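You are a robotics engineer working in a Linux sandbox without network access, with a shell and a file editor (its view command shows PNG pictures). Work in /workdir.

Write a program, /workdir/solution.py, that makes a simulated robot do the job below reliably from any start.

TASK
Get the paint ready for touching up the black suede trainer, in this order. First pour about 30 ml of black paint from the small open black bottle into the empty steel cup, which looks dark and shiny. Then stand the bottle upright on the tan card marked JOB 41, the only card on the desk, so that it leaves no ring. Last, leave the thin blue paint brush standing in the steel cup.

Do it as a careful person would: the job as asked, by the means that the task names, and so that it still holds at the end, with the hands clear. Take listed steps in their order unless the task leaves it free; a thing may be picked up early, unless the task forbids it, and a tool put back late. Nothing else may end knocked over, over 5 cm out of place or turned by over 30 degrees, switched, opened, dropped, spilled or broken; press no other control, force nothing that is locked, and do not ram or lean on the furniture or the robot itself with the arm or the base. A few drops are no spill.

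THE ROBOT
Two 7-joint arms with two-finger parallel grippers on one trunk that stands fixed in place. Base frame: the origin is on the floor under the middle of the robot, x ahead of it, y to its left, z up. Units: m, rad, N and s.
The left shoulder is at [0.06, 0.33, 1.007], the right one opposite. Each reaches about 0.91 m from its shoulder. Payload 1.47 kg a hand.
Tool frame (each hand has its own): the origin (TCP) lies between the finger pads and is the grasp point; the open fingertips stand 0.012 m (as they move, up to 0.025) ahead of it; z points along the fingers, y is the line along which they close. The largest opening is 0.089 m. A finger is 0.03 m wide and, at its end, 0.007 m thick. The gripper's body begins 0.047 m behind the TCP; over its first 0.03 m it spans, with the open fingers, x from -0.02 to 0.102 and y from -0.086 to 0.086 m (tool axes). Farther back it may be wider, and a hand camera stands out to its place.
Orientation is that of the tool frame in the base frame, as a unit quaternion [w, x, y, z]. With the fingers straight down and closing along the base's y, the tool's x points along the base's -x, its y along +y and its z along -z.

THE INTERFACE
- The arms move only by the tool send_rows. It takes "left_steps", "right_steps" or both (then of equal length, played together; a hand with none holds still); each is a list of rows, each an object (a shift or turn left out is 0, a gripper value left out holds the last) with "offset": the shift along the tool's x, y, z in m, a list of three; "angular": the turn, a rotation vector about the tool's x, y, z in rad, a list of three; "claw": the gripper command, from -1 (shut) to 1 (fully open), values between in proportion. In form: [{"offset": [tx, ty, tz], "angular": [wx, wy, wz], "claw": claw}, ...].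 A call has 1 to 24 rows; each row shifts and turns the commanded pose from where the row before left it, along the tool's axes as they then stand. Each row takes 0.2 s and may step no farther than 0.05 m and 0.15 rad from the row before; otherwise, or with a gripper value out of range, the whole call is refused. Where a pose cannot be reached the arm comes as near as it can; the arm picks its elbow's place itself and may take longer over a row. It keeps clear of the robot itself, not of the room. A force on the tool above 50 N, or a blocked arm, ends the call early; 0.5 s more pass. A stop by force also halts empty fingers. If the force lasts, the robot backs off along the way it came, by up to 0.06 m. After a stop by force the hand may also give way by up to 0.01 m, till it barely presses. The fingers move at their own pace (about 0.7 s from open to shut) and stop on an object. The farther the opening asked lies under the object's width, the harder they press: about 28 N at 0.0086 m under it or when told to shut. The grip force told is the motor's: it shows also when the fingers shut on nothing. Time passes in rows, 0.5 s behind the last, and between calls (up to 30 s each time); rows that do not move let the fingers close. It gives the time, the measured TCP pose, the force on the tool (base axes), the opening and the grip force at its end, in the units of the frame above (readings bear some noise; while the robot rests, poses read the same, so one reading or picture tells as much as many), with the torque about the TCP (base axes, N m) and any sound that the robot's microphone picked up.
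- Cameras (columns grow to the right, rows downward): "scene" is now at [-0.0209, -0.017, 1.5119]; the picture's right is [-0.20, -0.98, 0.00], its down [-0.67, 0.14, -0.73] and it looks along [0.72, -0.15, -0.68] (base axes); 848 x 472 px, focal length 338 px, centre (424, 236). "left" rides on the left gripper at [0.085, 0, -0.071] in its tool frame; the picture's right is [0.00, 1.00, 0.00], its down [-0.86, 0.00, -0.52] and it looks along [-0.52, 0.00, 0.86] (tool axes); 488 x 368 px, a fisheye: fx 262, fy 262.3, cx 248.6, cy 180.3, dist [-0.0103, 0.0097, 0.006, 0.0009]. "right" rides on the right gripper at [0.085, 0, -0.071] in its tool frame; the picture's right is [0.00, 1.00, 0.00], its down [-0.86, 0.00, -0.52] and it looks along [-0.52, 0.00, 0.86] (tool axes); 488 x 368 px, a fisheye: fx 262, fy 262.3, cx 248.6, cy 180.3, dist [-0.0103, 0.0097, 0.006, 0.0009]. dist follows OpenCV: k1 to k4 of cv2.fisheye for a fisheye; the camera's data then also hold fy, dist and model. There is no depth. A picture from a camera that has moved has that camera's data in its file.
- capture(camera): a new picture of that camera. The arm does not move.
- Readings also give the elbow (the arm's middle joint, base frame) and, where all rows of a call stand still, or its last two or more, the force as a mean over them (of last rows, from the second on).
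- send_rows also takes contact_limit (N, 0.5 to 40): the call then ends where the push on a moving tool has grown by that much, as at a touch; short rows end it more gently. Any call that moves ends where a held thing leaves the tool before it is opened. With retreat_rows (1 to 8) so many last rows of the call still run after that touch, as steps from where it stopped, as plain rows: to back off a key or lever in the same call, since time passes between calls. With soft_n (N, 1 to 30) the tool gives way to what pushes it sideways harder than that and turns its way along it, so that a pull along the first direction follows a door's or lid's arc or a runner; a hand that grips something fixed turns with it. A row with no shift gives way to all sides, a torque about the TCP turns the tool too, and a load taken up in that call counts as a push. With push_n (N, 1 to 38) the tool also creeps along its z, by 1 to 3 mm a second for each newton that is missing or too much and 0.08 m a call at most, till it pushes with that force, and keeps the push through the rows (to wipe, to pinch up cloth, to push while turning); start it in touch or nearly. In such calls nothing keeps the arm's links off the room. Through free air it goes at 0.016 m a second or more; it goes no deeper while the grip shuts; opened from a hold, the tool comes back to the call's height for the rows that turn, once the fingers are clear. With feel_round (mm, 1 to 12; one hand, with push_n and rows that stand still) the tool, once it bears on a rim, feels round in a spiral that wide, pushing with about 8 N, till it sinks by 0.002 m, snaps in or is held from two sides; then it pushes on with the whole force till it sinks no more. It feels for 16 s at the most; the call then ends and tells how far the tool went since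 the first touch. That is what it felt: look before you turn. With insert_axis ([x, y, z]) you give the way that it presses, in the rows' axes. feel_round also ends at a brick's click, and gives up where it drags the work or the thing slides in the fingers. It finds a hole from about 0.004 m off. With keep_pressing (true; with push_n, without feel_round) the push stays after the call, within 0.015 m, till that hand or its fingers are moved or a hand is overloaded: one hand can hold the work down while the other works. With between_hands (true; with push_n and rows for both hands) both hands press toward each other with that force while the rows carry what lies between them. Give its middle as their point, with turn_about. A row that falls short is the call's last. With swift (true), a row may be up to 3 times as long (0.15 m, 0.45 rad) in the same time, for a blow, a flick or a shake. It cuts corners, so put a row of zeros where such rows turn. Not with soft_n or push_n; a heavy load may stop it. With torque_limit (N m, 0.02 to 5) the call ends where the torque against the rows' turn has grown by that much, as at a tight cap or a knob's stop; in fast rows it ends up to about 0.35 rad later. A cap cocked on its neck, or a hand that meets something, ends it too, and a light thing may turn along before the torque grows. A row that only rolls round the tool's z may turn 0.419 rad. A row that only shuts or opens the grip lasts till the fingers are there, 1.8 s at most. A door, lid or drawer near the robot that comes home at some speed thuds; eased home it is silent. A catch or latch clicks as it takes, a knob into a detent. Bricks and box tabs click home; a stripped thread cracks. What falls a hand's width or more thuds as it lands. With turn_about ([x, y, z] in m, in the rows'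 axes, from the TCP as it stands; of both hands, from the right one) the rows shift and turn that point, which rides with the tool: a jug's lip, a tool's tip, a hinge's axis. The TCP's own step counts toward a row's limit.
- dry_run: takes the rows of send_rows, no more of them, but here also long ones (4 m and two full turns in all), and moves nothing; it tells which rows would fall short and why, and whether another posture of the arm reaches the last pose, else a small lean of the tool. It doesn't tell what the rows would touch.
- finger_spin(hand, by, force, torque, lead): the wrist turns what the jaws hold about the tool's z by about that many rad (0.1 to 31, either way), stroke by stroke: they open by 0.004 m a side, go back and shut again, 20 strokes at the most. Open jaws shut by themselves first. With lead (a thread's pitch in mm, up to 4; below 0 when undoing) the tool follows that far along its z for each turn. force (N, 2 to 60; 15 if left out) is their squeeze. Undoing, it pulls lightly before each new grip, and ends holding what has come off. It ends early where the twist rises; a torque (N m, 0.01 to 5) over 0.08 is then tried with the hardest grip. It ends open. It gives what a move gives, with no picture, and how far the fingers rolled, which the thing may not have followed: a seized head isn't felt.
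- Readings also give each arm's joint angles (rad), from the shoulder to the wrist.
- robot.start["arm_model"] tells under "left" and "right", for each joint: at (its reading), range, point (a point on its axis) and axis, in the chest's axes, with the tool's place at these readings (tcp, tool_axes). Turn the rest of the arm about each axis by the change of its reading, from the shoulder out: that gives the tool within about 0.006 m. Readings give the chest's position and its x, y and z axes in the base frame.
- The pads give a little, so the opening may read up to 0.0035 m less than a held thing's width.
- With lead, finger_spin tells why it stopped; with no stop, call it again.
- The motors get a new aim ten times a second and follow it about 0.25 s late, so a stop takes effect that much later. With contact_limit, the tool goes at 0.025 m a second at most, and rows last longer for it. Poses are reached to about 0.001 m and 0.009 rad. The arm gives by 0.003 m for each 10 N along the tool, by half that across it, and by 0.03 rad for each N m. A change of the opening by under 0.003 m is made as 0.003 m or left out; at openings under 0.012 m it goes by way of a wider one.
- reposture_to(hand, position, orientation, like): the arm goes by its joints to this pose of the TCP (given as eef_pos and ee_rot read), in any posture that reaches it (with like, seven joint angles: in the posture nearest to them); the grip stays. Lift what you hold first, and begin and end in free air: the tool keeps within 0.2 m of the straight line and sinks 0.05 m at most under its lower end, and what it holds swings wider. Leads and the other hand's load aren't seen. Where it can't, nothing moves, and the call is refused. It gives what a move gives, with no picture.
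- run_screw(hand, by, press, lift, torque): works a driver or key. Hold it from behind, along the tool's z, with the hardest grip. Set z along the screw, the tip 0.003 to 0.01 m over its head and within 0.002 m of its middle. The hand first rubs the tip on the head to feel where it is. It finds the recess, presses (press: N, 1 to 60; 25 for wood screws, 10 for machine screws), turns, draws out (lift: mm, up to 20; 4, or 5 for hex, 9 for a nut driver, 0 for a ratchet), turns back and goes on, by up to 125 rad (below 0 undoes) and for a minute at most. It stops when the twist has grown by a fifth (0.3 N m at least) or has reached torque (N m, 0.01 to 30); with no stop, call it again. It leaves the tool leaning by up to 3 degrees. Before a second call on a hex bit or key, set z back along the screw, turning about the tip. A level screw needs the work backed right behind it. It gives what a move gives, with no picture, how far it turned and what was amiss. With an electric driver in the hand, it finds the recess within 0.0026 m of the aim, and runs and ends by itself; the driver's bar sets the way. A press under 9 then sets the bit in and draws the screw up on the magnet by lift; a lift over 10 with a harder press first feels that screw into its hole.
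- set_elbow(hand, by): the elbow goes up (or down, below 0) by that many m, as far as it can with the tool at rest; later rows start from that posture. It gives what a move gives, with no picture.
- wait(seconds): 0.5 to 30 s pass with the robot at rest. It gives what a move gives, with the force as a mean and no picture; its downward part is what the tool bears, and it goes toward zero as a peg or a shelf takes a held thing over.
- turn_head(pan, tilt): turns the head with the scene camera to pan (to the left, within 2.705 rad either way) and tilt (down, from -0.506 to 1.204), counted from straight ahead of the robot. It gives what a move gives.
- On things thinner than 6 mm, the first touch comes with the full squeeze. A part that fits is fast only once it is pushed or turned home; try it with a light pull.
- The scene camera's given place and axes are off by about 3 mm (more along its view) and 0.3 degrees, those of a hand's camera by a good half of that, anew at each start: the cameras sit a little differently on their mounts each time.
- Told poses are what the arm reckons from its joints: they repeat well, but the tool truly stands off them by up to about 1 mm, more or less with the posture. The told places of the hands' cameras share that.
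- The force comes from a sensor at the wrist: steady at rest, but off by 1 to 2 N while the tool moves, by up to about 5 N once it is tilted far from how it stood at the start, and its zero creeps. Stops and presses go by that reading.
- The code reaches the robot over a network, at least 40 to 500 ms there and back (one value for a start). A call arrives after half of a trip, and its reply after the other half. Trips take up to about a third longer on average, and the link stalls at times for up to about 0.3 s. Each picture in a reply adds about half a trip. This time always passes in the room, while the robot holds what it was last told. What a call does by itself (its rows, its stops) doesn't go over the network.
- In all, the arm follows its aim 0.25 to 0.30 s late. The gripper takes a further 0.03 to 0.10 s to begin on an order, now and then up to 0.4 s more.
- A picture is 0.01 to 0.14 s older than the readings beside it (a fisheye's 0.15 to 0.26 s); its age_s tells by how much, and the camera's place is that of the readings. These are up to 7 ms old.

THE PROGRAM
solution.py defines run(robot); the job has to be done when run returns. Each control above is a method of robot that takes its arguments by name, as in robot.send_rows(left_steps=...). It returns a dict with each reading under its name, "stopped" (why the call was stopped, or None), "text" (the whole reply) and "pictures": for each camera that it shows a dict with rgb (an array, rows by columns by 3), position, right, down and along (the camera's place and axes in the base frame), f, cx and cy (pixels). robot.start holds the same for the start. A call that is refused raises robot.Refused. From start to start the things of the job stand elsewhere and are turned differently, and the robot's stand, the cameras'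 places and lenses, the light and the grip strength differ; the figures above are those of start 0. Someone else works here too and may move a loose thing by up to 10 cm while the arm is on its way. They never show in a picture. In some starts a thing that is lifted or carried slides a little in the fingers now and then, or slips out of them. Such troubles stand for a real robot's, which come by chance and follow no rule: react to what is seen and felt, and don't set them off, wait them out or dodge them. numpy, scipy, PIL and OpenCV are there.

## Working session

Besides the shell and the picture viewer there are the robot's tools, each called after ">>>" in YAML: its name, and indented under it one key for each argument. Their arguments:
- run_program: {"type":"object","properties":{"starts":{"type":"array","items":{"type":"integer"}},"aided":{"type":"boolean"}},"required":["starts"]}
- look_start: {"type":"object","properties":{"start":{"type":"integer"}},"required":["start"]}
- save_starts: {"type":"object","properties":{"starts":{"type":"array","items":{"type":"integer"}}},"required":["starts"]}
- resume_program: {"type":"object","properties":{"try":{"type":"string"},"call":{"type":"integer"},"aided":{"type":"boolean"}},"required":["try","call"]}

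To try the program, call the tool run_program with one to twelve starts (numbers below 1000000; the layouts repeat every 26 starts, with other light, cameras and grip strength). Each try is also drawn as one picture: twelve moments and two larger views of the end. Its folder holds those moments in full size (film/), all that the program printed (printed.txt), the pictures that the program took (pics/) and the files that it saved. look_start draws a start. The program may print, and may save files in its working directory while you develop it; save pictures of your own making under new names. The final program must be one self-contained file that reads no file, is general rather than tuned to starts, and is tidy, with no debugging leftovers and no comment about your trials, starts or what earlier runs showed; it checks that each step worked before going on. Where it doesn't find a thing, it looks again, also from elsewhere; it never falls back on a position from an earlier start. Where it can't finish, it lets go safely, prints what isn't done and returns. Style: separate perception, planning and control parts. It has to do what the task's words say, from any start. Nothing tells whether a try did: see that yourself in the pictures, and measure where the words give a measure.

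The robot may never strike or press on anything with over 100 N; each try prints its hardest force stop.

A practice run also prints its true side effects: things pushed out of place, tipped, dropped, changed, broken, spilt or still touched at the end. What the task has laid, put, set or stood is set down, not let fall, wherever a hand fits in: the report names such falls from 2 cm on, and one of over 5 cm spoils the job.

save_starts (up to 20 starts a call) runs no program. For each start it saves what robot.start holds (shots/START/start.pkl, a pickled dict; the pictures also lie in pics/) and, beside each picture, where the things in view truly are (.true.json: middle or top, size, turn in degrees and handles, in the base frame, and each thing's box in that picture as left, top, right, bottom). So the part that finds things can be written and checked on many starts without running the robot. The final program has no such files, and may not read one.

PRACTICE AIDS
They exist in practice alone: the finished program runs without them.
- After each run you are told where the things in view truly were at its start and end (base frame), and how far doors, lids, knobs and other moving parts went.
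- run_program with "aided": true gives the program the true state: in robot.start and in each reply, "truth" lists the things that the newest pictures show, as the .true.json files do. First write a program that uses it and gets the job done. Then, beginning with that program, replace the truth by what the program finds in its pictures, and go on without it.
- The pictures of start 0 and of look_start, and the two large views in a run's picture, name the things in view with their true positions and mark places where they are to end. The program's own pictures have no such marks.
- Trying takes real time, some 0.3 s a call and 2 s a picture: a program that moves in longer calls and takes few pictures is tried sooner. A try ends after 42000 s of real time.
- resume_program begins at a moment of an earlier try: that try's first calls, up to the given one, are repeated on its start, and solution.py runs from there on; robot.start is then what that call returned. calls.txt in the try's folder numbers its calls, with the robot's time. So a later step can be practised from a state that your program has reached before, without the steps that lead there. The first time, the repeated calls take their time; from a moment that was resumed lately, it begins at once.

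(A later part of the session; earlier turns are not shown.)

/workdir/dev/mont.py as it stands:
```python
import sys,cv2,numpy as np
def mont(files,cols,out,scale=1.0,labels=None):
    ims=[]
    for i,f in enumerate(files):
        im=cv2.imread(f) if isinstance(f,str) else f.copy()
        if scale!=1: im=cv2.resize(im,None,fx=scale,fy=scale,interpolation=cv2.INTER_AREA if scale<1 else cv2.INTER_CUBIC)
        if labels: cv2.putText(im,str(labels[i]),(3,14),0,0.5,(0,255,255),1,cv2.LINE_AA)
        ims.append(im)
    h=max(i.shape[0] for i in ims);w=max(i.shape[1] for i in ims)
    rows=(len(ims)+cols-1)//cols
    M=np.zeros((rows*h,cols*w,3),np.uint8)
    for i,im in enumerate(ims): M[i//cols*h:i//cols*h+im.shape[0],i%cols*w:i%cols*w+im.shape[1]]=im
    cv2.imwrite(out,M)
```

View /workdir/dev/m.png

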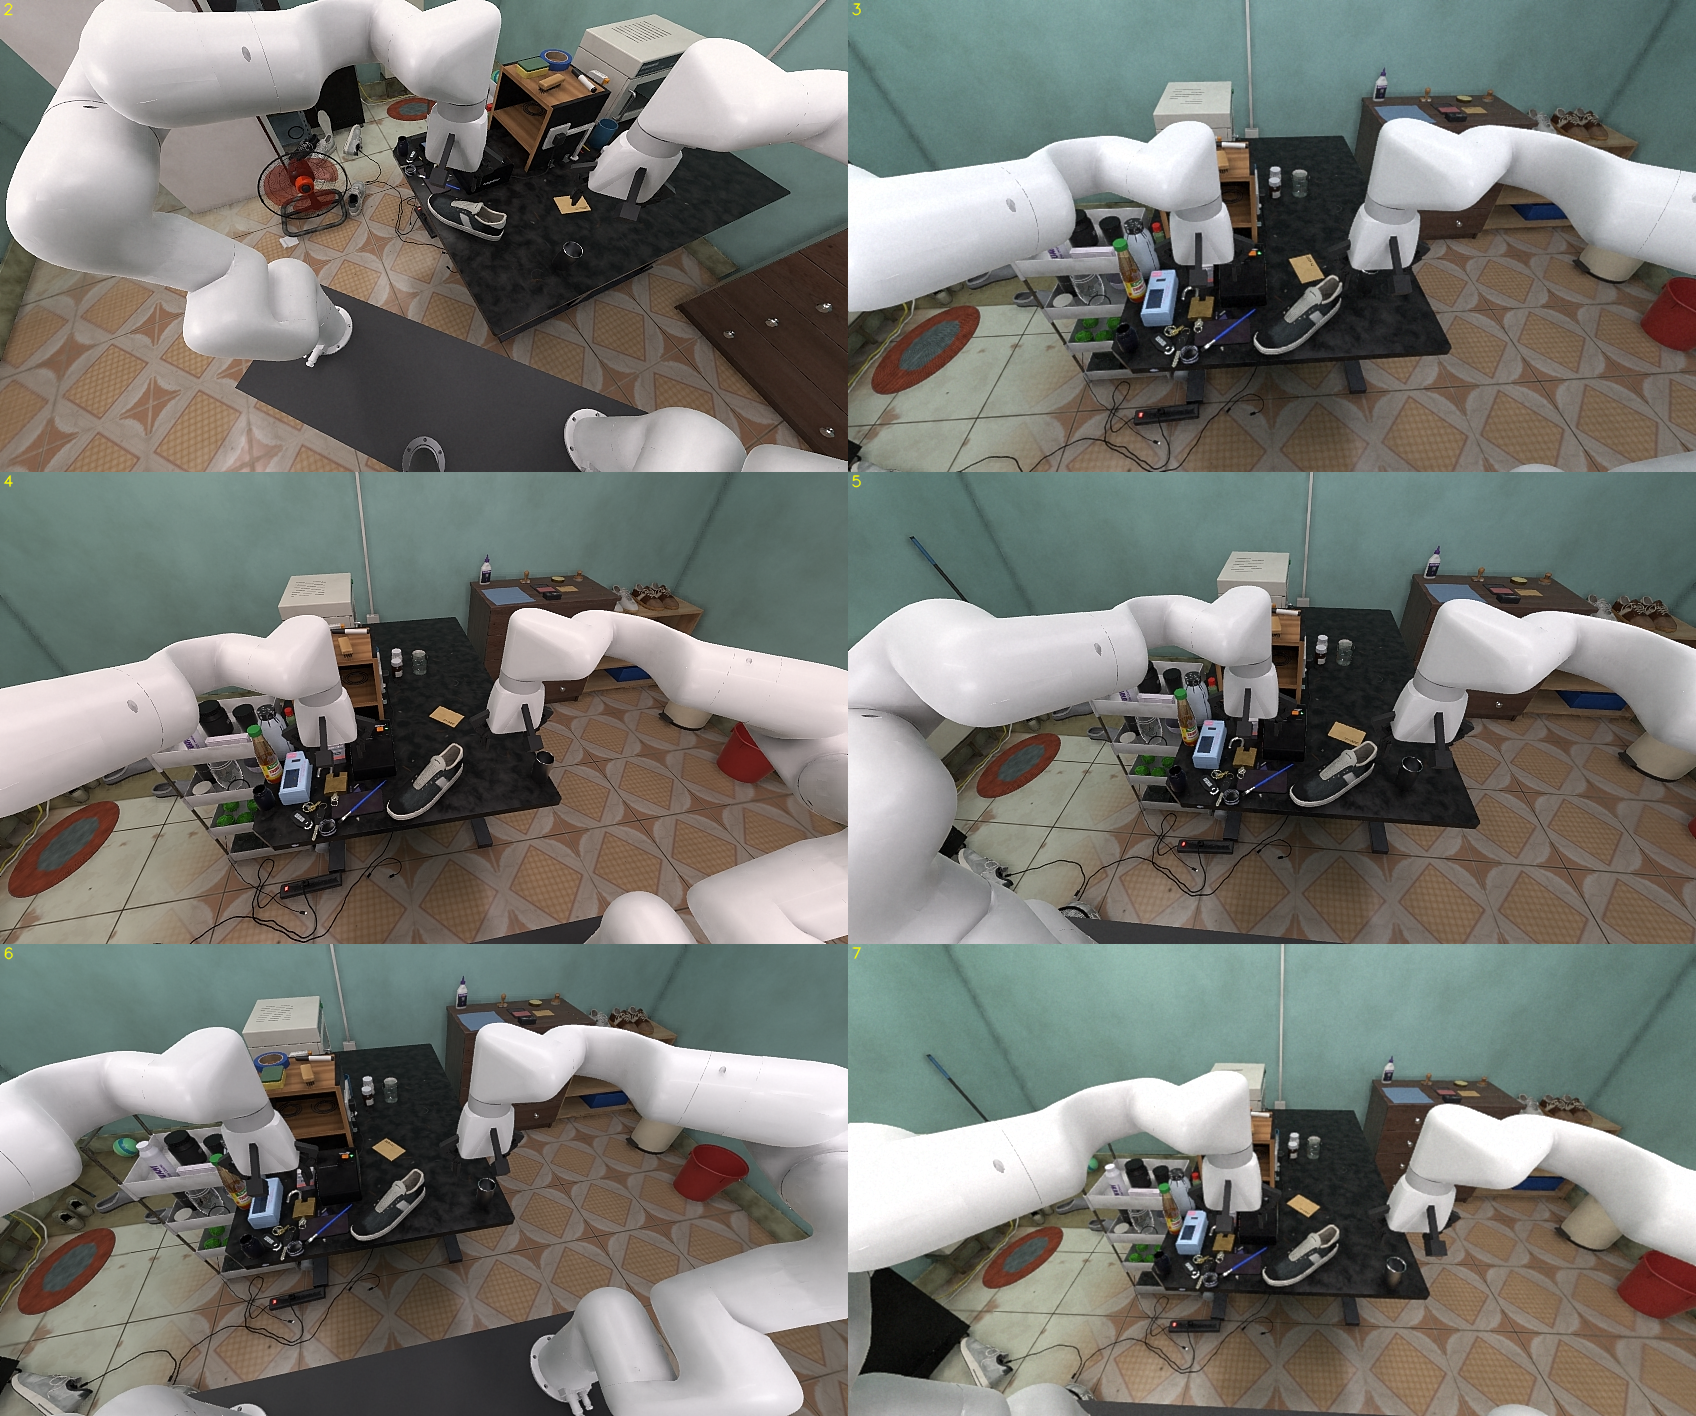

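```bash
cd /workdir; cat > dev/tab.py <<'E'
import json,pickle,glob,numpy as np
def things(s):
    T={}
    for c in ['scene','left','right']:
        for t in json.load(open(f'shots/{s}/pics/000_{c}.true.json'))['things']:
            T.setdefault(t['name'],t)
    return T
if __name__=='__main__':
  ALL={}
  for s in range(40):
    T=things(s)
    b=T['paint brush']; a=np.radians(131-b['yaw']); R=np.array([[np.cos(a),-np.sin(a)],[np.sin(a),np.cos(a)]])
    def loc(t): return R@(np.array(t['centre'][:2])-b['centre'][:2])+[0.558,0.117]
    if s<28: print(s,'yaw',b['yaw'],'brush',b['centre'][:2],'bot',T['black paint bottle']['centre'][:2],'cup',T['steel cup']['centre'][:2],'card',T['job board']['centre'][:2],'| desk frame',*[np.round(loc(T[n]),3) for n in ['black paint bottle','steel cup','job board']])
    for n,t in T.items(): ALL.setdefault(n,[]).append((np.round(loc(t),3),t['centre'][2],t.get('size'),t.get('yaw',0)+131-b['yaw']))
  for n,v in ALL.items(): print(n,len(v),v[0], np.ptp([x[0] for x in v],axis=0).round(3))
E
python3 dev/tab.py
```

```text
0 yaw 131.0 brush [0.558, 0.117] bot [0.544, 0.384] cup [0.73, -0.335] card [0.826, -0.113] | desk frame [0.544 0.384] [ 0.73  -0.335] [ 0.826 -0.113]
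1 yaw 86.0 brush [0.689, 0.183] bot [0.8, 0.37] cup [0.388, -0.273] card [0.689, -0.104] | desk frame [0.504 0.328] [ 0.668 -0.418] [ 0.761 -0.086]
2 yaw 86.0 brush [0.689, 0.254] bot [0.8, 0.441] cup [0.506, -0.225] card [0.773, -0.237] | desk frame [0.504 0.328] [ 0.767 -0.351] [ 0.965 -0.171]
3 yaw 131.0 brush [0.558, 0.067] bot [0.532, 0.322] cup [0.686, -0.335] card [0.781, -0.172] | desk frame [0.532 0.372] [ 0.686 -0.285] [ 0.781 -0.122]
4 yaw 131.0 brush [0.558, 0.067] bot [0.6, 0.344] cup [0.557, -0.474] card [0.889, -0.256] | desk frame [0.6   0.394] [ 0.557 -0.424] [ 0.889 -0.206]
5 yaw 131.0 brush [0.558, 0.067] bot [0.521, 0.324] cup [0.582, -0.33] card [0.772, -0.182] | desk frame [0.521 0.374] [ 0.582 -0.28 ] [ 0.772 -0.132]
6 yaw 131.0 brush [0.558, 0.167] bot [0.504, 0.378] cup [0.551, -0.327] card [0.874, -0.053] | desk frame [0.504 0.328] [ 0.551 -0.377] [ 0.874 -0.103]
7 yaw 131.0 brush [0.558, 0.117] bot [0.53, 0.377] cup [0.509, -0.343] card [0.848, -0.091] | desk frame [0.53  0.377] [ 0.509 -0.343] [ 0.848 -0.091]
8 yaw 131.0 brush [0.558, 0.067] bot [0.504, 0.278] cup [0.667, -0.444] card [0.772, -0.243] | desk frame [0.504 0.328] [ 0.667 -0.394] [ 0.772 -0.193]
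9 yaw 131.0 brush [0.558, 0.117] bot [0.547, 0.395] cup [0.729, -0.302] card [0.774, -0.16] | desk frame [0.547 0.395] [ 0.729 -0.302] [ 0.774 -0.16 ]
10 yaw 131.0 brush [0.558, 0.117] bot [0.504, 0.328] cup [0.725, -0.4] card [0.802, -0.101] | desk frame [0.504 0.328] [ 0.725 -0.4  ] [ 0.802 -0.101]
11 yaw 131.0 brush [0.558, 0.117] bot [0.542, 0.368] cup [0.613, -0.294] card [0.831, -0.115] | desk frame [0.542 0.368] [ 0.613 -0.294] [ 0.831 -0.115]
12 yaw 131.0 brush [0.558, 0.117] bot [0.561, 0.397] cup [0.625, -0.433] card [0.822, -0.192] | desk frame [0.561 0.397] [ 0.625 -0.433] [ 0.822 -0.192]
13 yaw 86.0 brush [0.76, 0.253] bot [0.871, 0.441] cup [0.455, -0.21] card [0.851, -0.249] | desk frame [0.504 0.328] [ 0.67  -0.426] [ 0.977 -0.174]
14 yaw 131.0 brush [0.558, 0.117] bot [0.594, 0.396] cup [0.541, -0.33] card [0.891, -0.199] | desk frame [0.594 0.396] [ 0.541 -0.33 ] [ 0.891 -0.199]
15 yaw 131.0 brush [0.558, 0.067] bot [0.618, 0.344] cup [0.665, -0.359] card [0.878, -0.137] | desk frame [0.618 0.394] [ 0.665 -0.309] [ 0.878 -0.087]
16 yaw 131.0 brush [0.558, 0.117] bot [0.504, 0.328] cup [0.679, -0.411] card [0.88, -0.184] | desk frame [0.504 0.328] [ 0.679 -0.411] [ 0.88  -0.184]
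17 yaw 86.0 brush [0.689, 0.112] bot [0.863, 0.315] cup [0.568, -0.254] card [0.784, -0.399] | desk frame [0.537 0.384] [ 0.731 -0.227] [ 0.987 -0.177]
18 yaw 131.0 brush [0.558, 0.067] bot [0.504, 0.278] cup [0.642, -0.381] card [0.805, -0.154] | desk frame [0.504 0.328] [ 0.642 -0.331] [ 0.805 -0.104]
19 yaw 131.0 brush [0.558, 0.117] bot [0.521, 0.373] cup [0.555, -0.348] card [0.772, -0.139] | desk frame [0.521 0.373] [ 0.555 -0.348] [ 0.772 -0.139]
20 yaw 131.0 brush [0.558, 0.067] bot [0.513, 0.316] cup [0.527, -0.364] card [0.883, -0.111] | desk frame [0.513 0.366] [ 0.527 -0.314] [ 0.883 -0.061]
21 yaw 131.0 brush [0.558, 0.067] bot [0.504, 0.278] cup [0.64, -0.389] card [0.835, -0.192] | desk frame [0.504 0.328] [ 0.64  -0.339] [ 0.835 -0.142]
22 yaw 131.0 brush [0.558, 0.167] bot [0.532, 0.423] cup [0.706, -0.277] card [0.799, -0.052] | desk frame [0.532 0.373] [ 0.706 -0.327] [ 0.799 -0.102]
23 yaw 86.0 brush [0.689, 0.183] bot [0.878, 0.38] cup [0.274, -0.153] card [0.711, -0.202] | desk frame [0.552 0.39 ] [ 0.502 -0.414] [ 0.846 -0.14 ]
24 yaw 131.0 brush [0.558, 0.067] bot [0.552, 0.344] cup [0.504, -0.484] card [0.839, -0.181] | desk frame [0.552 0.394] [ 0.504 -0.434] [ 0.839 -0.131]
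25 yaw 131.0 brush [0.558, 0.067] bot [0.557, 0.34] cup [0.691, -0.417] card [0.894, -0.162] | desk frame [0.557 0.39 ] [ 0.691 -0.367] [ 0.894 -0.112]
26 yaw 131.0 brush [0.558, 0.117] bot [0.544, 0.384] cup [0.73, -0.335] card [0.826, -0.113] | desk frame [0.544 0.384] [ 0.73  -0.335] [ 0.826 -0.113]
27 yaw 86.0 brush [0.689, 0.183] bot [0.8, 0.37] cup [0.388, -0.273] card [0.689, -0.104] | desk frame [0.504 0.328] [ 0.668 -0.418] [ 0.761 -0.086]
black paint bottle 40 (array([0.544, 0.384]), 0.737, [0.048, 0.048, 0.074], 101.0) [0.114 0.069]
steel cup 40 (array([ 0.73 , -0.335]), 0.746, [0.054, 0.052, 0.092], 158.0) [0.265 0.207]
job board 40 (array([ 0.826, -0.113]), 0.701, [0.075, 0.11, 0.002], 148.0) [0.226 0.145]
paint brush 40 (array([0.558, 0.117]), 0.712, [0.185, 0.008, 0.007], 131.0) [0. 0.]
suede trainer 27 (array([ 0.569, -0.075]), 0.756, [0.282, 0.096, 0.113], 125.0) [0.001 0.001]
black paint cap 32 (array([0.49 , 0.215]), 0.709, [0.043, 0.043, 0.018], 15.0) [0. 0.]
phone 27 (array([0.554, 0.135]), 0.704, [0.078, 0.148, 0.008], 1.0) [0. 0.]
padlock key 23 (array([0.582, 0.199]), 0.713, None, 0.0) [0. 0.]
motorbike key 25 (array([0.51 , 0.243]), 0.705, [0.098, 0.028, 0.01], 170.0) [0. 0.]
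empty sachet 22 (array([0.615, 0.136]), 0.701, None, 0.0) [0. 0.]
brass key 22 (array([0.565, 0.259]), 0.706, None, 0.0) [0. 0.]
key remote 22 (array([0.526, 0.288]), 0.707, [0.078, 0.038, 0.014], 46.0) [0. 0.]
padlock 21 (array([0.632, 0.197]), 0.711, [0.07, 0.064, 0.023], -3.0) [0. 0.]
sauce cap 17 (array([0.697, 0.386]), 0.902, [0.034, 0.034, 0.018], -78.0) [0. 0.]
key bunch 14 (array([0.569, 0.275]), 0.703, [0.033, 0.032, 0.003], 0.0) [0. 0.]
drawer key 9 (array([0.568, 0.272]), 0.701, None, 0.0) [0. 0.]
stud box lid 12 (array([0.595, 0.31 ]), 0.728, [0.057, 0.075, 0.011], 1.0) [0. 0.]
find button 3 (array([0.524, 0.284]), 0.714, None, 0.0) [0. 0.]
ticket button 4 (array([0.754, 0.048]), 0.801, None, 0.0) [0. 0.]
unlock button 2 (array([0.532, 0.292]), 0.714, None, 0.0) [0. 0.]
lock button 2 (array([0.539, 0.3  ]), 0.714, None, 0.0) [0. 0.]
padlock key ring 1 (array([0.564, 0.2  ]), 0.712, None, 0.0) [0. 0.]
sauce bottle 1 (array([0.697, 0.386]), 0.804, [0.052, 0.051, 0.208], -78.0) [0. 0.]
```

```bash
cd /workdir; cat > dev/base.py <<'E'
import numpy as np, pickle, cv2
from scipy.spatial.transform import Rotation as Rot
def qR(q): return Rot.from_quat([q[1],q[2],q[3],q[0]]).as_matrix()
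def Rq(R):
    x,y,z,w=Rot.from_matrix(R).as_quat(); return [float(w),float(x),float(y),float(z)]
def unit(v): v=np.asarray(v,float); return v/np.linalg.norm(v)
def frame(z,xh):
    z=unit(z); x=unit(np.asarray(xh,float)-z*np.dot(xh,z)); return np.c_[x,np.cross(z,x),z]
def hp(head,pitch,up=True):
    "tool pointing along heading, pitched down; camera on the upper/far side"
    h=np.array([np.cos(head),np.sin(head),0]); z=h*np.cos(pitch)+np.array([0,0,-np.sin(pitch)]); x=h*np.sin(pitch)+np.array([0,0,np.cos(pitch)])
    return frame(z,x if up else -x)
class B:
    def __init__(s,robot): s.r=robot; s.last=robot.start
    def pose(s,h): return np.array(s.last[h+'_eef_pos']),qR(s.last[h+'_ee_rot'])
    def call(s,name,**k):
        r=getattr(s.r,name)(**k); s.last={**s.last,**r}
        if r.get('stopped'): print('STOP',name,r['stopped'])
        return r
    def move(s,h,p,R=None,step=0.04,ang=0.12,claw=None,**k):
        p0,R0=s.pose(h); R=R0 if R is None else R; p=np.asarray(p,float)
        rv=Rot.from_matrix(R0.T@R).as_rotvec()
        n=int(max(1,np.ceil(np.linalg.norm(p-p0)/step),np.ceil(np.linalg.norm(rv)/ang)))
        rows=[]
        for i in range(n):
            Ri=R0@Rot.from_rotvec(rv*i/n).as_matrix()
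            row={'offset':(Ri.T@(p-p0)/n).tolist(),'angular':(rv/n).tolist()}
            if claw is not None: row['claw']=claw
            rows.append(row)
        for i in range(0,n,24): r=s.call('send_rows',**{h+'_steps':rows[i:i+24]},**k)
        p1,R1=s.pose(h)
        print('move',h,p.round(3),'err',(p1-p).round(4),round(Rot.from_matrix(R1.T@R).magnitude(),4),'t',r['time_s'],'q',r[h+'_joint angles'])
        return r
E
cat dev/base.py > solution.py; cat >> solution.py <<'E'
def run(robot):
    b=B(robot)
    print(robot.start['truth'])
    print([m for m in dir(robot) if not m.startswith('_')])
    T={t['name']:t for t in robot.start['truth']} if isinstance(robot.start['truth'],list) else {t['name']:t for t in robot.start['truth']['things']}
    for i in range(6):
        r=b.call('wait',seconds=2); print(r['time_s'],r['left_wrist_force'],r['left_ft_torque'],r['right_wrist_force'],r['right_ft_torque'])
    print(r['text'])
    for i in range(4):
        r=b.call('wait',seconds=20); print(r['time_s'],r['left_wrist_force'],r['left_ft_torque'],r['right_wrist_force'],r['right_ft_torque'])
    bot=np.array(T['black paint bottle']['centre']); cup=np.array(T['steel cup']['centre'])
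    r=b.move('left',bot+[-0.06,0,0.25]); print(r['text']); print(list(r.keys()),list(r['pictures'].keys()))
    r=b.call('capture',camera='left'); print(r['text'])
    r=b.move('left',bot+[-0.03,0,0.12]); b.call('capture',camera='left')
    r=b.move('right',cup+[-0.10,0,0.25]); b.call('capture',camera='right')
    r=b.move('right',cup+[-0.03,0,0.12]); b.call('capture',camera='right')
    r=b.call('dry_run',right_steps=[{'offset':[-0.3,0,0]}]); print(r)
    b.call('capture',camera='scene')
E
```

```text
(no output)
```

>>> run_program:
  starts: [0]
  aided: true

```text
start 0: the program ran to its end; ended at 107 s after 20 calls; force stops 0; side effects: none; picture: runs/004_start0/film.png
truly, at the start (base frame, m): black paint bottle middle [0.544, 0.384, 0.737], turned 101.0 degrees; steel cup middle [0.73, -0.335, 0.746], turned 158.0 degrees; job board middle [0.826, -0.113, 0.701], turned 148.0 degrees; paint brush middle [0.558, 0.117, 0.712], turned 131.0 degrees; suede trainer middle [0.569, -0.075, 0.756], turned 125.0 degrees; black paint cap middle [0.49, 0.215, 0.709], turned 15.0 degrees
truly, at the end (base frame, m): black paint bottle middle [0.544, 0.384, 0.737], turned 101.0 degrees; steel cup middle [0.73, -0.335, 0.746], turned 158.0 degrees; job board middle [0.826, -0.113, 0.701], turned 148.0 degrees; paint brush middle [0.558, 0.117, 0.712], turned 131.0 degrees; lock button middle [0.539, 0.3, 0.714], slid to -0.0 (shut 0.0, open 0.001); stud box lid middle [0.595, 0.31, 0.728], turned 1.0 degrees; unlock button middle [0.532, 0.292, 0.714], slid to -0.0 (shut 0.0, open 0.001); find button middle [0.524, 0.284, 0.714], slid to -0.0 (shut 0.0, open 0.001); key remote middle [0.526, 0.288, 0.707], turned 46.0 degrees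; sauce cap middle [0.697, 0.386, 0.902], turned -78.0 degrees; key bunch middle [0.569, 0.275, 0.703], turned 0.0 degrees; sauce bottle middle [0.697, 0.386, 0.804], turned -78.0 degrees; drawer key middle [0.568, 0.272, 0.701], turned to 0.0 degrees (shut -100.0, open 100.0); brass key middle [0.565, 0.259, 0.706], turned to -0.0 degrees (shut -100.0, open 100.0); motorbike key middle [0.51, 0.243, 0.705], turned 170.0 degrees; key ring middle [0.565, 0.234, 0.703], turned to -1.2 degrees (shut -20.0, open 150.0)
truly, parts that move: brass key turns from -100 (shut) to 100 (open) degrees: -0 at the start, -0 to -0 on the way, -0 at the end; padlock key turns from 0 (shut) to 90 (open) degrees: -0 at the start, -0 to -0 on the way, -0 at the end; lock button slides from 0 (shut) to 1 (open) mm: -0 at the start, -0 to -0 on the way, -0 at the end; unlock button slides from 0 (shut) to 1 (open) mm: -0 at the start, -0 to -0 on the way, -0 at the end; find button slides from 0 (shut) to 1 (open) mm: -0 at the start, -0 to -0 on the way, -0 at the end; drawer key turns from -100 (shut) to 100 (open) degrees: 0 at the start, 0 to 0 on the way, 0 at the end; key ring turns from -20 (shut) to 150 (open) degrees: -1.2 at the start, -1.2 to -1.2 on the way, -1.2 at the end
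h': [{'name': 'black paint bottle', 'centre': [0.544, 0.384, 0.737], 'size': [0.048, 0.048, 0.074], 'yaw': 101.0, 'tilt': 0, 'foot_top_z': [0.7, 0.774]}, {'name': 'steel cup', 'centre': [0.73, -0.335, 0.746], 'size': [0.054, 0.052, 0.092], 'yaw': 158.0, 'tilt': 0, 'foot_top_z': [0.7, 0.792]}, {'name': 'job board', 'centre': [0.826, -0.113, 0.701], 'size': [0.075, 0.11, 0.002], 'yaw': 148.0, 'tilt': 0, 'foot_top_z': [0.7, 0.702]}, {'name': 'paint brush', 'centre': [0.558, 0.117, 0.712], 'size': [0.185, 0.008, 0.007], 'yaw': 131.0, 'tilt': 22, 'foot_top_z': [0.707, 0.717]}, {'name': 'lock button', 'centre': [0.539, 0.3, 0.714], 'handles': [[0.539, 0.301, 0.715]], 'moves': 'slides', 'axis': [0.0, 0.0, -1.0], 'now': -0.0, 'shut_open': [0.0, 0.001]}, {'name': 'stud box lid', 'centre': [0.595, 0.31, 0.728], 'size': [0.057, 0.075, 0.011], 'yaw': 1.0, 'tilt': 90, 'foot_top_z': [0.7, 0.757]}, {'name': 'unlock button', 'centre': [0.532, 0.292, 0.714], 'handles': [[0.531, 0.293, 0.715]], 'moves': 'slides', 'axis': [0.0, 0.0, -1.0], 'now': -0.0, 'shut_open': [0.0, 0.001]}, {'name': 'find button', 'centre': [0.524, 0.284, 0.714], 'handles': [[0.523, 0.285, 0.715]], 'moves': 'slides', 'axis': [0.0, 0.0, -1.0], 'now': -0.0, 'shut_open': [0.0, 0.001]}, {'name': 'key remote', 'centre': [0.526, 0.288, 0.707], 'size': [0.078, 0.038, 0.014], 'yaw': 46.0, 'tilt': 0, 'foot_top_z': [0.7, 0.713]}, {'name': 'key bunch', 'centre': [0.569, 0.275, 0.703], 'size': [0.033, 0.032, 0.003], 'yaw': 0.0, 'tilt': 0, 'foot_top_z': [0.702, 0.705]}, {'name': 'sauce bottle', 'centre': [0.697, 0.386, 0.804], 'size': [0.052, 0.051, 0.208], 'yaw': -78.0, 'tilt': 0, 'foot_top_z': [0.7, 0.908]}, {'name': 'drawer key', 'centre': [0.568, 0.272, 0.701], 'moves': 'turns', 'axis': [0.0, 0.0, 1.0], 'pivot': [0.561, 0.264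, 0.701], 'now': 0.0, 'shut_open': [-100.0, 100.0]}, {'name': 'brass key', 'centre': [0.565, 0.259, 0.706], 'moves': 'turns', 'axis': [0.0, 0.0, 1.0], 'pivot': [0.557, 0.267, 0.706], 'now': -0.0, 'shut_open': [-100.0, 100.0]}, {'name': 'motorbike key', 'centre': [0.51, 0.243, 0.705], 'size': [0.098, 0.028, 0.01], 'yaw': 170.0, 'tilt': 0, 'foot_top_z': [0.7, 0.71]}, {'name': 'key ring', 'centre': [0.565, 0.234, 0.703], 'moves': 'turns', 'axis': [-0.17, -0.99, 0.0], 'pivot': [0.554, 0.236, 0.705], 'now': -1.2, 'shut_open': [-20.0, 150.0]}, {'name': 'stud box', 'centre': [0.671, 0.311, 0.728], 'size': [0.055, 0.072, 0.152], 'yaw': 1.0, 'tilt': 90, 'foot_top_z': [0.7, 0.756]}], 'pictures': {}}
```

```bash
cd /workdir; ls -R runs/004_start0 | head -60; tail -n +2 runs/004_start0/printed.txt | cut -c1-600; cat runs/004_start0/calls.txt | cut -c1-150
```

```text
runs/004_start0:
calls.txt
film
film.png
pics
printed.txt
solution.py

runs/004_start0/film:
00_0s.png
01_5s.png
02_10s.png
03_16s.png
04_36s.png
05_57s.png
06_57s.png
07_78s.png
08_98s.png
09_104s.png
10_107s.png
11_107s.png

runs/004_start0/pics:
000_left.json
000_left.png
000_right.json
000_right.png
000_scene.json
000_scene.png
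019_left.json
019_left.png
021_left.json
021_left.png
024_right.json
024_right.png
026_right.json
026_right.png
028_scene.json
028_scene.png
['Refused', 'start']
2.6 [0.1, 0.0, 0.1] [-0.01, 0.02, 0.0] [0.1, -0.2, 0.0] [0.03, 0.02, 0.0]
5.2 [0.0, 0.0, -0.1] [-0.01, -0.01, 0.0] [0.0, 0.1, 0.0] [-0.02, 0.0, 0.0]
7.9 [0.1, 0.0, -0.1] [0.0, 0.01, 0.0] [-0.2, 0.2, 0.0] [-0.02, -0.03, 0.0]
10.5 [0.0, 0.0, 0.0] [0.0, 0.0, 0.0] [0.1, 0.0, -0.1] [0.0, 0.02, 0.0]
13.1 [0.1, 0.0, 0.0] [0.01, 0.01, 0.0] [0.1, -0.2, 0.0] [0.03, 0.02, 0.0]
15.7 [0.1, -0.1, 0.0] [0.01, 0.0, 0.0] [0.1, 0.0, 0.1] [0.01, 0.02, 0.0]
time_s: 15.7
left_eef_pos: [0.3699, 0.1293, 1.1169]
left_ee_rot: [0.0, 0.0, 1.0, 0.0]
left_wrist_force: [0.1, -0.1, 0.0]
left_mean force: [0.09, -0.04, -0.01]
left_ft_torque: [0.01, 0.0, 0.0]
left_gripper_width: 0.0888
left_grasp_force: 0.1
left_joint angles: [1.051, -0.387, -0.368, 1.963, -0.136, 1.541, -2.431]
left_elbow: [0.0439, 0.3961, 1.297]
right_eef_pos: [0.419, -0.1952, 1.0762]
right_ee_rot: [0.0, 0.0, 1.0, 0.001]
right_wrist_force: [0.1, 0.0, 0.1]
right_mean force: [0.07, 0.07, 0.04]
right_ft_torque: [0.01, 0.02, 0.0]
right_gripper_width: 0.0888
right_grasp_force: 0.1
right_joint angles: [1.417, -0.525, -0.81, 2.037, -0.372, 1.489, -2.431]
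right_elbow: [0.0799, -0.45, 1.2792]
chest position: [0.0, 0.0002, 1.0069]
chest axes: [[1.0, 0.0, 0.0], [0.0, 1.0, 0.0], [0.0, 0.0, 1.0]]
head pan, tilt: [-0.206, 0.75]
36.4 [0.1, -0.1, -0.2] [0.01, 0.01, 0.0] [0.0, 0.1, 0.0] [-0.02, 0.0, 0.0]
57.0 [0.1, 0.0, -0.2] [-0.01, 0.01, 0.0] [0.1, 0.1, 0.1] [-0.01, 0.0, 0.0]
77.6 [-0.1, 0.1, -0.1] [-0.01, -0.01, 0.0] [0.1, 0.2, 0.0] [-0.03, 0.01, 0.0]
98.2 [0.2, 0.1, -0.2] [-0.03, 0.01, -0.01] [0.1, 0.1, 0.0] [-0.02, 0.01, 0.0]
move left [0.484 0.384 0.987] err [0.0002 0.0002 0.0006] 0.002 t 100.5 q [0.929, -0.279, -0.967, 2.138, -0.246, 1.178, -3.067]
time_s: 100.5
left_eef_pos: [0.4842, 0.3842, 0.9876]
left_ee_rot: [-0.001, 0.0, 1.0, 0.0]
left_wrist_force: [0.5, 0.1, -0.2]
left_ft_torque: [-0.03, 0.04, 0.01]
left_gripper_width: 0.0888
left_grasp_force: 0.1
left_joint angles: [0.929, -0.279, -0.967, 2.138, -0.246, 1.178, -3.067]
left_elbow: [0.063, 0.3979, 1.2971]
right_eef_pos: [0.419, -0.1953, 1.0761]
right_ee_rot: [0.0, 0.0, 1.0, 0.001]
right_wrist_force: [0.2, 0.0, -0.1]
right_ft_torque: [0.0, 0.01, 0.0]
right_gripper_width: 0.0888
right_grasp_force: 0.0
right_joint angles: [1.417, -0.525, -0.81, 2.039, -0.372, 1.489, -2.431]
right_elbow: [0.0799, -0.45, 1.2792]
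left joints allow a turn about the tool's z of: [0.524, -6.283]
chest position: [0.0, 0.0002, 1.0069]
chest axes: [[1.0, 0.0, -0.0001], [0.0, 1.0, 0.0], [0.0001, 0.0, 1.0]]
head pan, tilt: [-0.206, 0.75]
['stopped', 'text', 'time_s', 'left_eef_pos', 'left_ee_rot', 'left_wrist_force', 'left_ft_torque', 'left_gripper_width', 'left_grasp_force', 'left_joint angles', 'left_elbow', 'right_eef_pos', 'right_ee_rot', 'right_wrist_force', 'right_ft_torque', 'right_gripper_width', 'right_grasp_force', 'right_joint angles', 'right_elbow', "left joints allow a turn about the tool's z of", 'chest position', 'chest axes', 'head pan, tilt', 'truth', 'pictures'] []
taken
move left [0.514 0.384 0.857] err [ 0.0002  0.     -0.0005] 0.002 t 102.2 q [1.782, -0.391, -1.85, 2.224, -0.499, 0.873, -2.896]
move right [ 0.63  -0.335  0.996] err [ 0.0001 -0.0001 -0.0001] 0.0035 t 104.4 q [2.279, -0.607, -1.97, 1.506, -0.559, 1.403, -2.805]
move right [ 0.7   -0.335  0.866] err [-0.0001  0.0001  0.0013] 0.0028 t 106.1 q [2.532, -0.911, -2.192, 1.332, -0.737, 1.265, -2.773]
{'stopped': None, 'text': 'right hand would fall short: row 1 (row 1: joint 7 at its end (1 is at the shoulder); short by 0.224 m and 0.0 rad; no clear posture reaches the last pose from here)', 'right hand would fall short': 'row 1 (row 1: joint 7 at its end (1 is at the shoulder); short by 0.224 m and 0.0 rad; no clear posture reaches the last pose from here)', 'truth': [{'name': 'black paint bottle', 'centre': [0.544, 0.384, 0.737], 'size': [0.048, 0.048, 0.074], 'yaw': 101.0, 'tilt': 0, 'foot_top_z': [0.7, 0.774]}, {'name': 'steel cup', 'centre': [0.73, -0.335, 0.746], 'size': [0.054, 0.05
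1 2.6 s wait
2 5.2 s wait
3 7.9 s wait
4 10.5 s wait
5 13.1 s wait
6 15.7 s wait
7 36.4 s wait
8 57.0 s wait
9 77.6 s wait
10 98.2 s wait
11 100.5 s send_rows
12 100.7 s capture
13 102.2 s send_rows
14 102.3 s capture
15 104.4 s send_rows
16 104.6 s capture
17 106.1 s send_rows
18 106.2 s capture
19 106.4 s dry_run
20 106.5 s capture
```

```bash
cd /workdir; python3 -c "
import sys; sys.path.insert(0,'dev')
from mont import *
mont([f'runs/004_start0/pics/{s}.png' for s in ['019_left','021_left','024_right','026_right']],2,'dev/m.png',1.8)
"
```

```text
(no output)
```

View /workdir/dev/m.png

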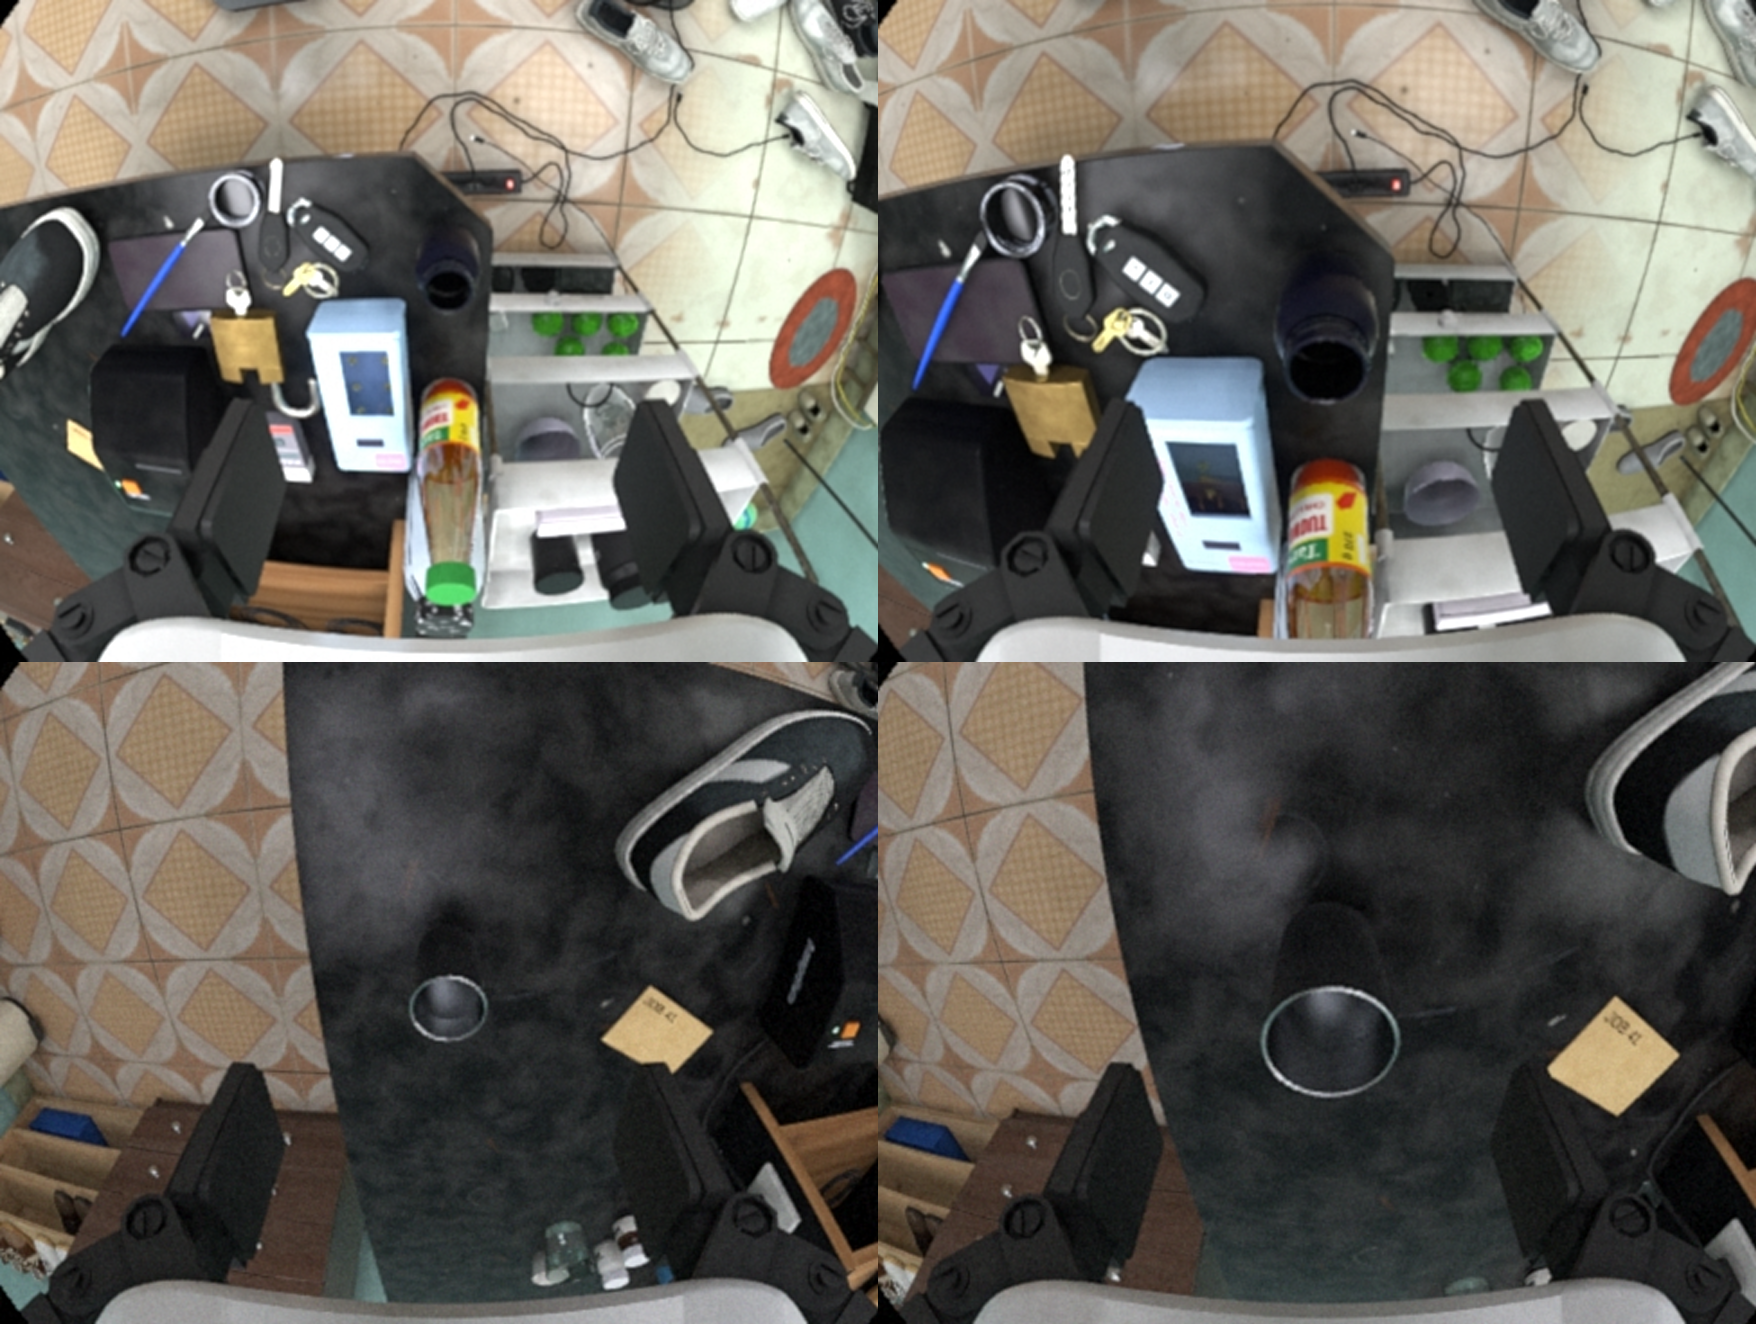

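View /workdir/runs/004_start0/film.png

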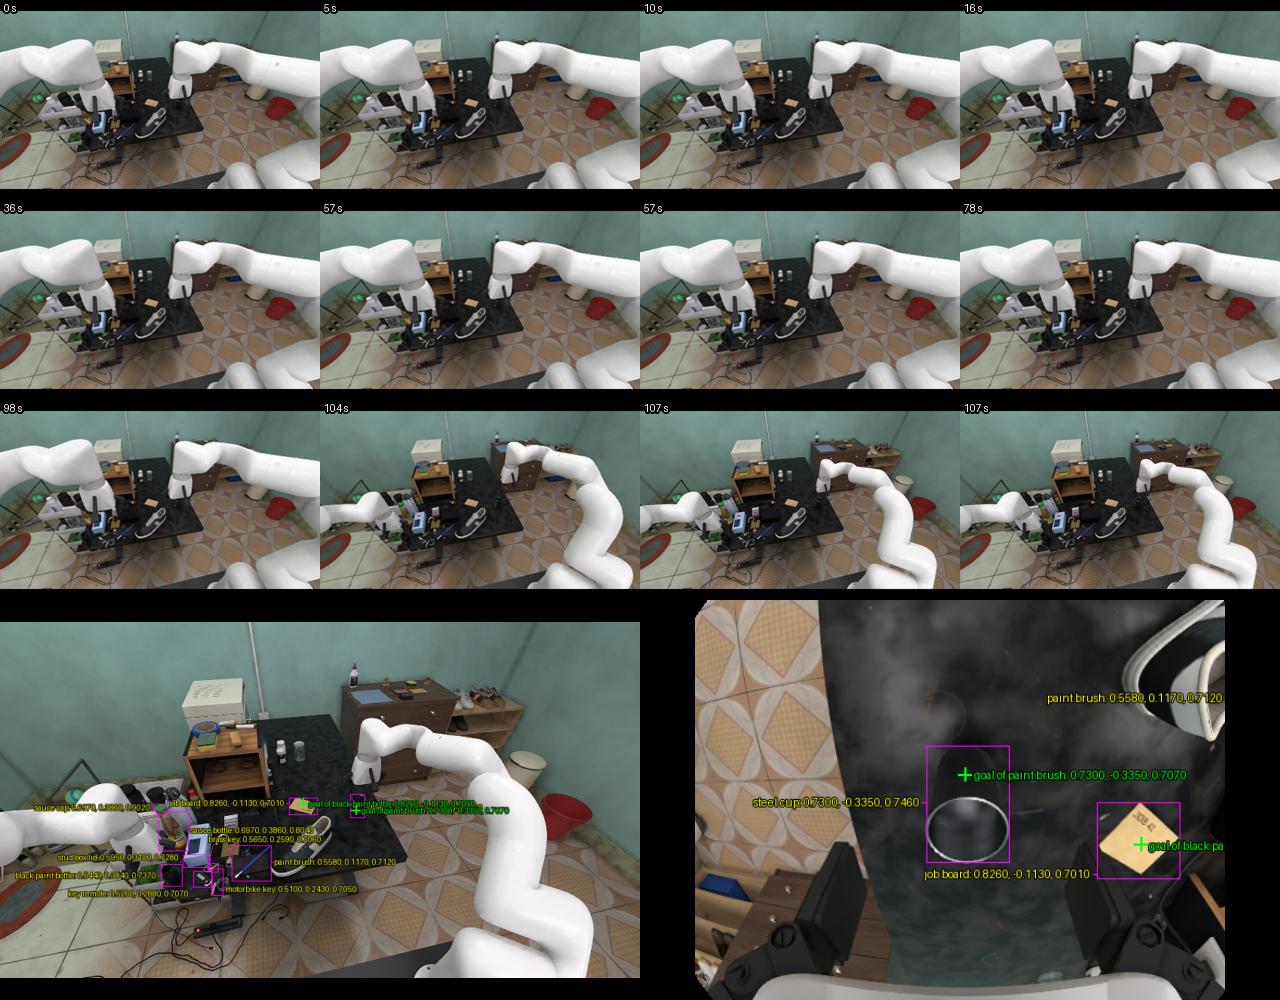

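```bash
cd /workdir; cat > dev/kin.py <<'E'
import numpy as np
from scipy.spatial.transform import Rotation as Rot
class Chain:
    def __init__(s,m,origin):
        s.at=np.array(m['at']); s.lo,s.hi=np.array(m['range']).T
        s.pt=np.array(m['point'])+origin; s.ax=np.array(m['axis']); s.ax/=np.linalg.norm(s.ax,axis=1)[:,None]
        s.tcp=np.array(m['tcp'])+origin; s.R=Rot.from_matrix(np.array(m['tool_axes']).T).as_matrix()
        s.K=np.array([np.cross(np.eye(3),a) for a in s.ax])
    def fk(s,q):
        q=np.atleast_2d(q); n=len(q); R=np.tile(np.eye(3),(n,1,1)); t=np.zeros((n,3)); P=np.zeros((n,7,3)); A=np.zeros((n,7,3))
        for i in range(7):
            P[:,i]=R@s.pt[i]+t; A[:,i]=R@s.ax[i]; d=(q[:,i]-s.at[i])[:,None,None]
            R=R@(np.eye(3)+np.sin(d)*s.K[i]+(1-np.cos(d))*(s.K[i]@s.K[i])); t=P[:,i]-R@s.pt[i]
        return R@s.tcp+t,R@s.R,P,A
    def ik(s,p,R,q,it=60):
        q=np.array(np.broadcast_to(q,(len(p),7)))
        for k in range(it):
            pp,RR,P,A=s.fk(q)
            e=np.c_[p-pp,0.3*Rot.from_matrix(R@RR.transpose(0,2,1)).as_rotvec()]
            J=np.concatenate([np.cross(A,pp[:,None]-P),0.3*A],2).transpose(0,2,1)
            dq=(J.transpose(0,2,1)@np.linalg.solve(J@J.transpose(0,2,1)+4e-4*np.eye(6),e[...,None]))[...,0]
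            dq/=np.maximum(1,np.abs(dq).max(1)/0.3)[:,None]
            q=np.clip(q+dq,s.lo+0.05,s.hi-0.05)
        return q,np.linalg.norm(e,axis=1)
E
cat > dev/t1.py <<'E'
import sys,pickle; sys.path.insert(0,'dev')
from kin import *; from base import *; from tab import things
np.set_printoptions(precision=2,suppress=True,linewidth=200)
d=pickle.load(open('shots/0/start.pkl','rb')); d1=pickle.load(open('shots/1/start.pkl','rb'))
C={h:Chain(d['arm_model'][h],np.array(d['chest position'])) for h in ['left','right']}
for h in C: print(C[h].fk(d1[h+'_joint angles'])[0],d1[h+'_eef_pos'],C[h].fk(d1[h+'_joint angles'])[1].round(2).tolist())
def maxpitch(h,p):
    c=C[h]; v=p-c.pt[0]; hd=np.arctan2(v[1],v[0]); ps=np.arange(0,95,5)
    q0=np.array([0,0.3,0,1.5,0,1.0,0.]); q0[0]=hd*c.ax[0][2]
    q,e=c.ik(np.tile(p,(len(ps),1)),np.array([hp(hd,np.radians(a)) for a in ps]),q0,100)
    ok=ps[(e<1e-3)&(q[:,3]>0.55)]; ok2=ps[e<1e-3]
    return (int(ok2.min()),int(ok2.max())) if len(ok2) else None
for h in C:
    q=np.zeros((7,7)); q[:,3]=np.linspace(0,3,7); P=C[h].fk(q)[2]; print(np.linalg.norm(P[:,4]-P[:,0],axis=1), C[h].fk(q)[0][0], C[h].fk(q)[1][0].round(2).tolist())
for s in range(26):
    T=things(s); g=lambda n,z: np.array(T[n]['centre'][:2]+[z])
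    print(s,'bottle L',maxpitch('left',g('black paint bottle',0.74)),'R',maxpitch('right',g('black paint bottle',0.74)),'card R',maxpitch('right',g('job board',0.742)),'cup R',maxpitch('right',g('steel cup',0.82)),'L',maxpitch('left',g('steel cup',0.82)),'brush R',maxpitch('right',g('paint brush',0.733)),'L',maxpitch('left',g('paint brush',0.733)))
E
python3 dev/t1.py
```

```text
[[0.45 0.67 1.04]] [0.4474, 0.671, 1.038] [[[-1.0, -0.0, 0.0], [-0.0, 1.0, 0.0], [-0.0, 0.0, -1.0]]]
[[ 0.41 -0.22  1.1 ]] [0.4066, -0.2218, 1.0977] [[[-1.0, 0.0, -0.0], [0.0, 1.0, 0.0], [0.0, 0.0, -1.0]]]
[0.64 0.65 0.62 0.55 0.45 0.33 0.18] [-0.04  0.33  1.89] [[-1.0, 0.0, -0.0], [-0.0, -1.0, -0.0], [-0.0, -0.0, 1.0]]
[0.64 0.65 0.62 0.55 0.45 0.33 0.18] [-0.04 -0.33  1.89] [[-1.0, 0.0, 0.0], [-0.0, -1.0, -0.0], [0.0, -0.0, 1.0]]
0 bottle L (20, 90) R (25, 40) card R (0, 70) cup R (0, 90) L None brush R (0, 90) L (15, 90)
1 bottle L (0, 85) R None card R (0, 90) cup R (0, 90) L (0, 90) brush R (5, 65) L (0, 90)
2 bottle L (0, 80) R None card R (0, 90) cup R (20, 90) L (0, 90) brush R (25, 45) L (0, 90)
3 bottle L (25, 90) R (5, 65) card R (0, 85) cup R (0, 90) L None brush R (0, 90) L (10, 90)
4 bottle L (15, 90) R (30, 40) card R (10, 60) cup R (15, 90) L None brush R (0, 90) L (10, 90)
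5 bottle L (25, 90) R (5, 70) card R (0, 85) cup R (15, 90) L (5, 55) brush R (0, 90) L (10, 90)
6 bottle L (25, 90) R (15, 55) card R (25, 45) cup R (15, 90) L (0, 65) brush R (0, 90) L (15, 90)
7 bottle L (25, 90) R (20, 50) card R (10, 60) cup R (20, 90) L (0, 65) brush R (0, 90) L (15, 90)
8 bottle L (25, 90) R (0, 80) card R (0, 90) cup R (0, 90) L None brush R (0, 90) L (10, 90)
9 bottle L (20, 90) R None card R (0, 85) cup R (0, 90) L None brush R (0, 90) L (15, 90)
10 bottle L (30, 90) R (0, 70) card R (0, 75) cup R (0, 90) L None brush R (0, 90) L (15, 90)
11 bottle L (20, 90) R (20, 50) card R (5, 70) cup R (10, 90) L (0, 60) brush R (0, 90) L (15, 90)
12 bottle L (20, 90) R None card R (0, 75) cup R (5, 90) L None brush R (0, 90) L (15, 90)
13 bottle L (10, 65) R None card R (0, 70) cup R (25, 90) L (0, 90) brush R None L (0, 90)
14 bottle L (15, 90) R None card R (15, 55) cup R (20, 90) L (0, 65) brush R (0, 90) L (15, 90)
15 bottle L (10, 90) R None card R (15, 55) cup R (0, 90) L None brush R (0, 90) L (10, 90)
16 bottle L (30, 90) R (0, 70) card R (10, 60) cup R (0, 90) L None brush R (0, 90) L (15, 90)
17 bottle L (5, 65) R None card R (0, 85) cup R (15, 90) L (0, 75) brush R (0, 75) L (0, 90)
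18 bottle L (25, 90) R (0, 80) card R (0, 80) cup R (5, 90) L None brush R (0, 90) L (10, 90)
19 bottle L (25, 90) R (15, 55) card R (0, 85) cup R (15, 90) L (0, 55) brush R (0, 90) L (15, 90)
20 bottle L (25, 90) R (0, 70) card R (20, 50) cup R (20, 90) L (0, 60) brush R (0, 90) L (10, 90)
21 bottle L (25, 90) R (0, 80) card R (0, 70) cup R (5, 90) L None brush R (0, 90) L (10, 90)
22 bottle L (25, 90) R None card R (0, 70) cup R (0, 90) L (25, 30) brush R (0, 90) L (15, 90)
23 bottle L (10, 60) R None card R (0, 90) cup R (0, 90) L (10, 90) brush R (5, 65) L (0, 90)
24 bottle L (20, 90) R (15, 55) card R (0, 70) cup R (20, 90) L None brush R (0, 90) L (10, 90)
25 bottle L (20, 90) R (15, 55) card R (20, 50) cup R (0, 90) L None brush R (0, 90) L (10, 90)
```

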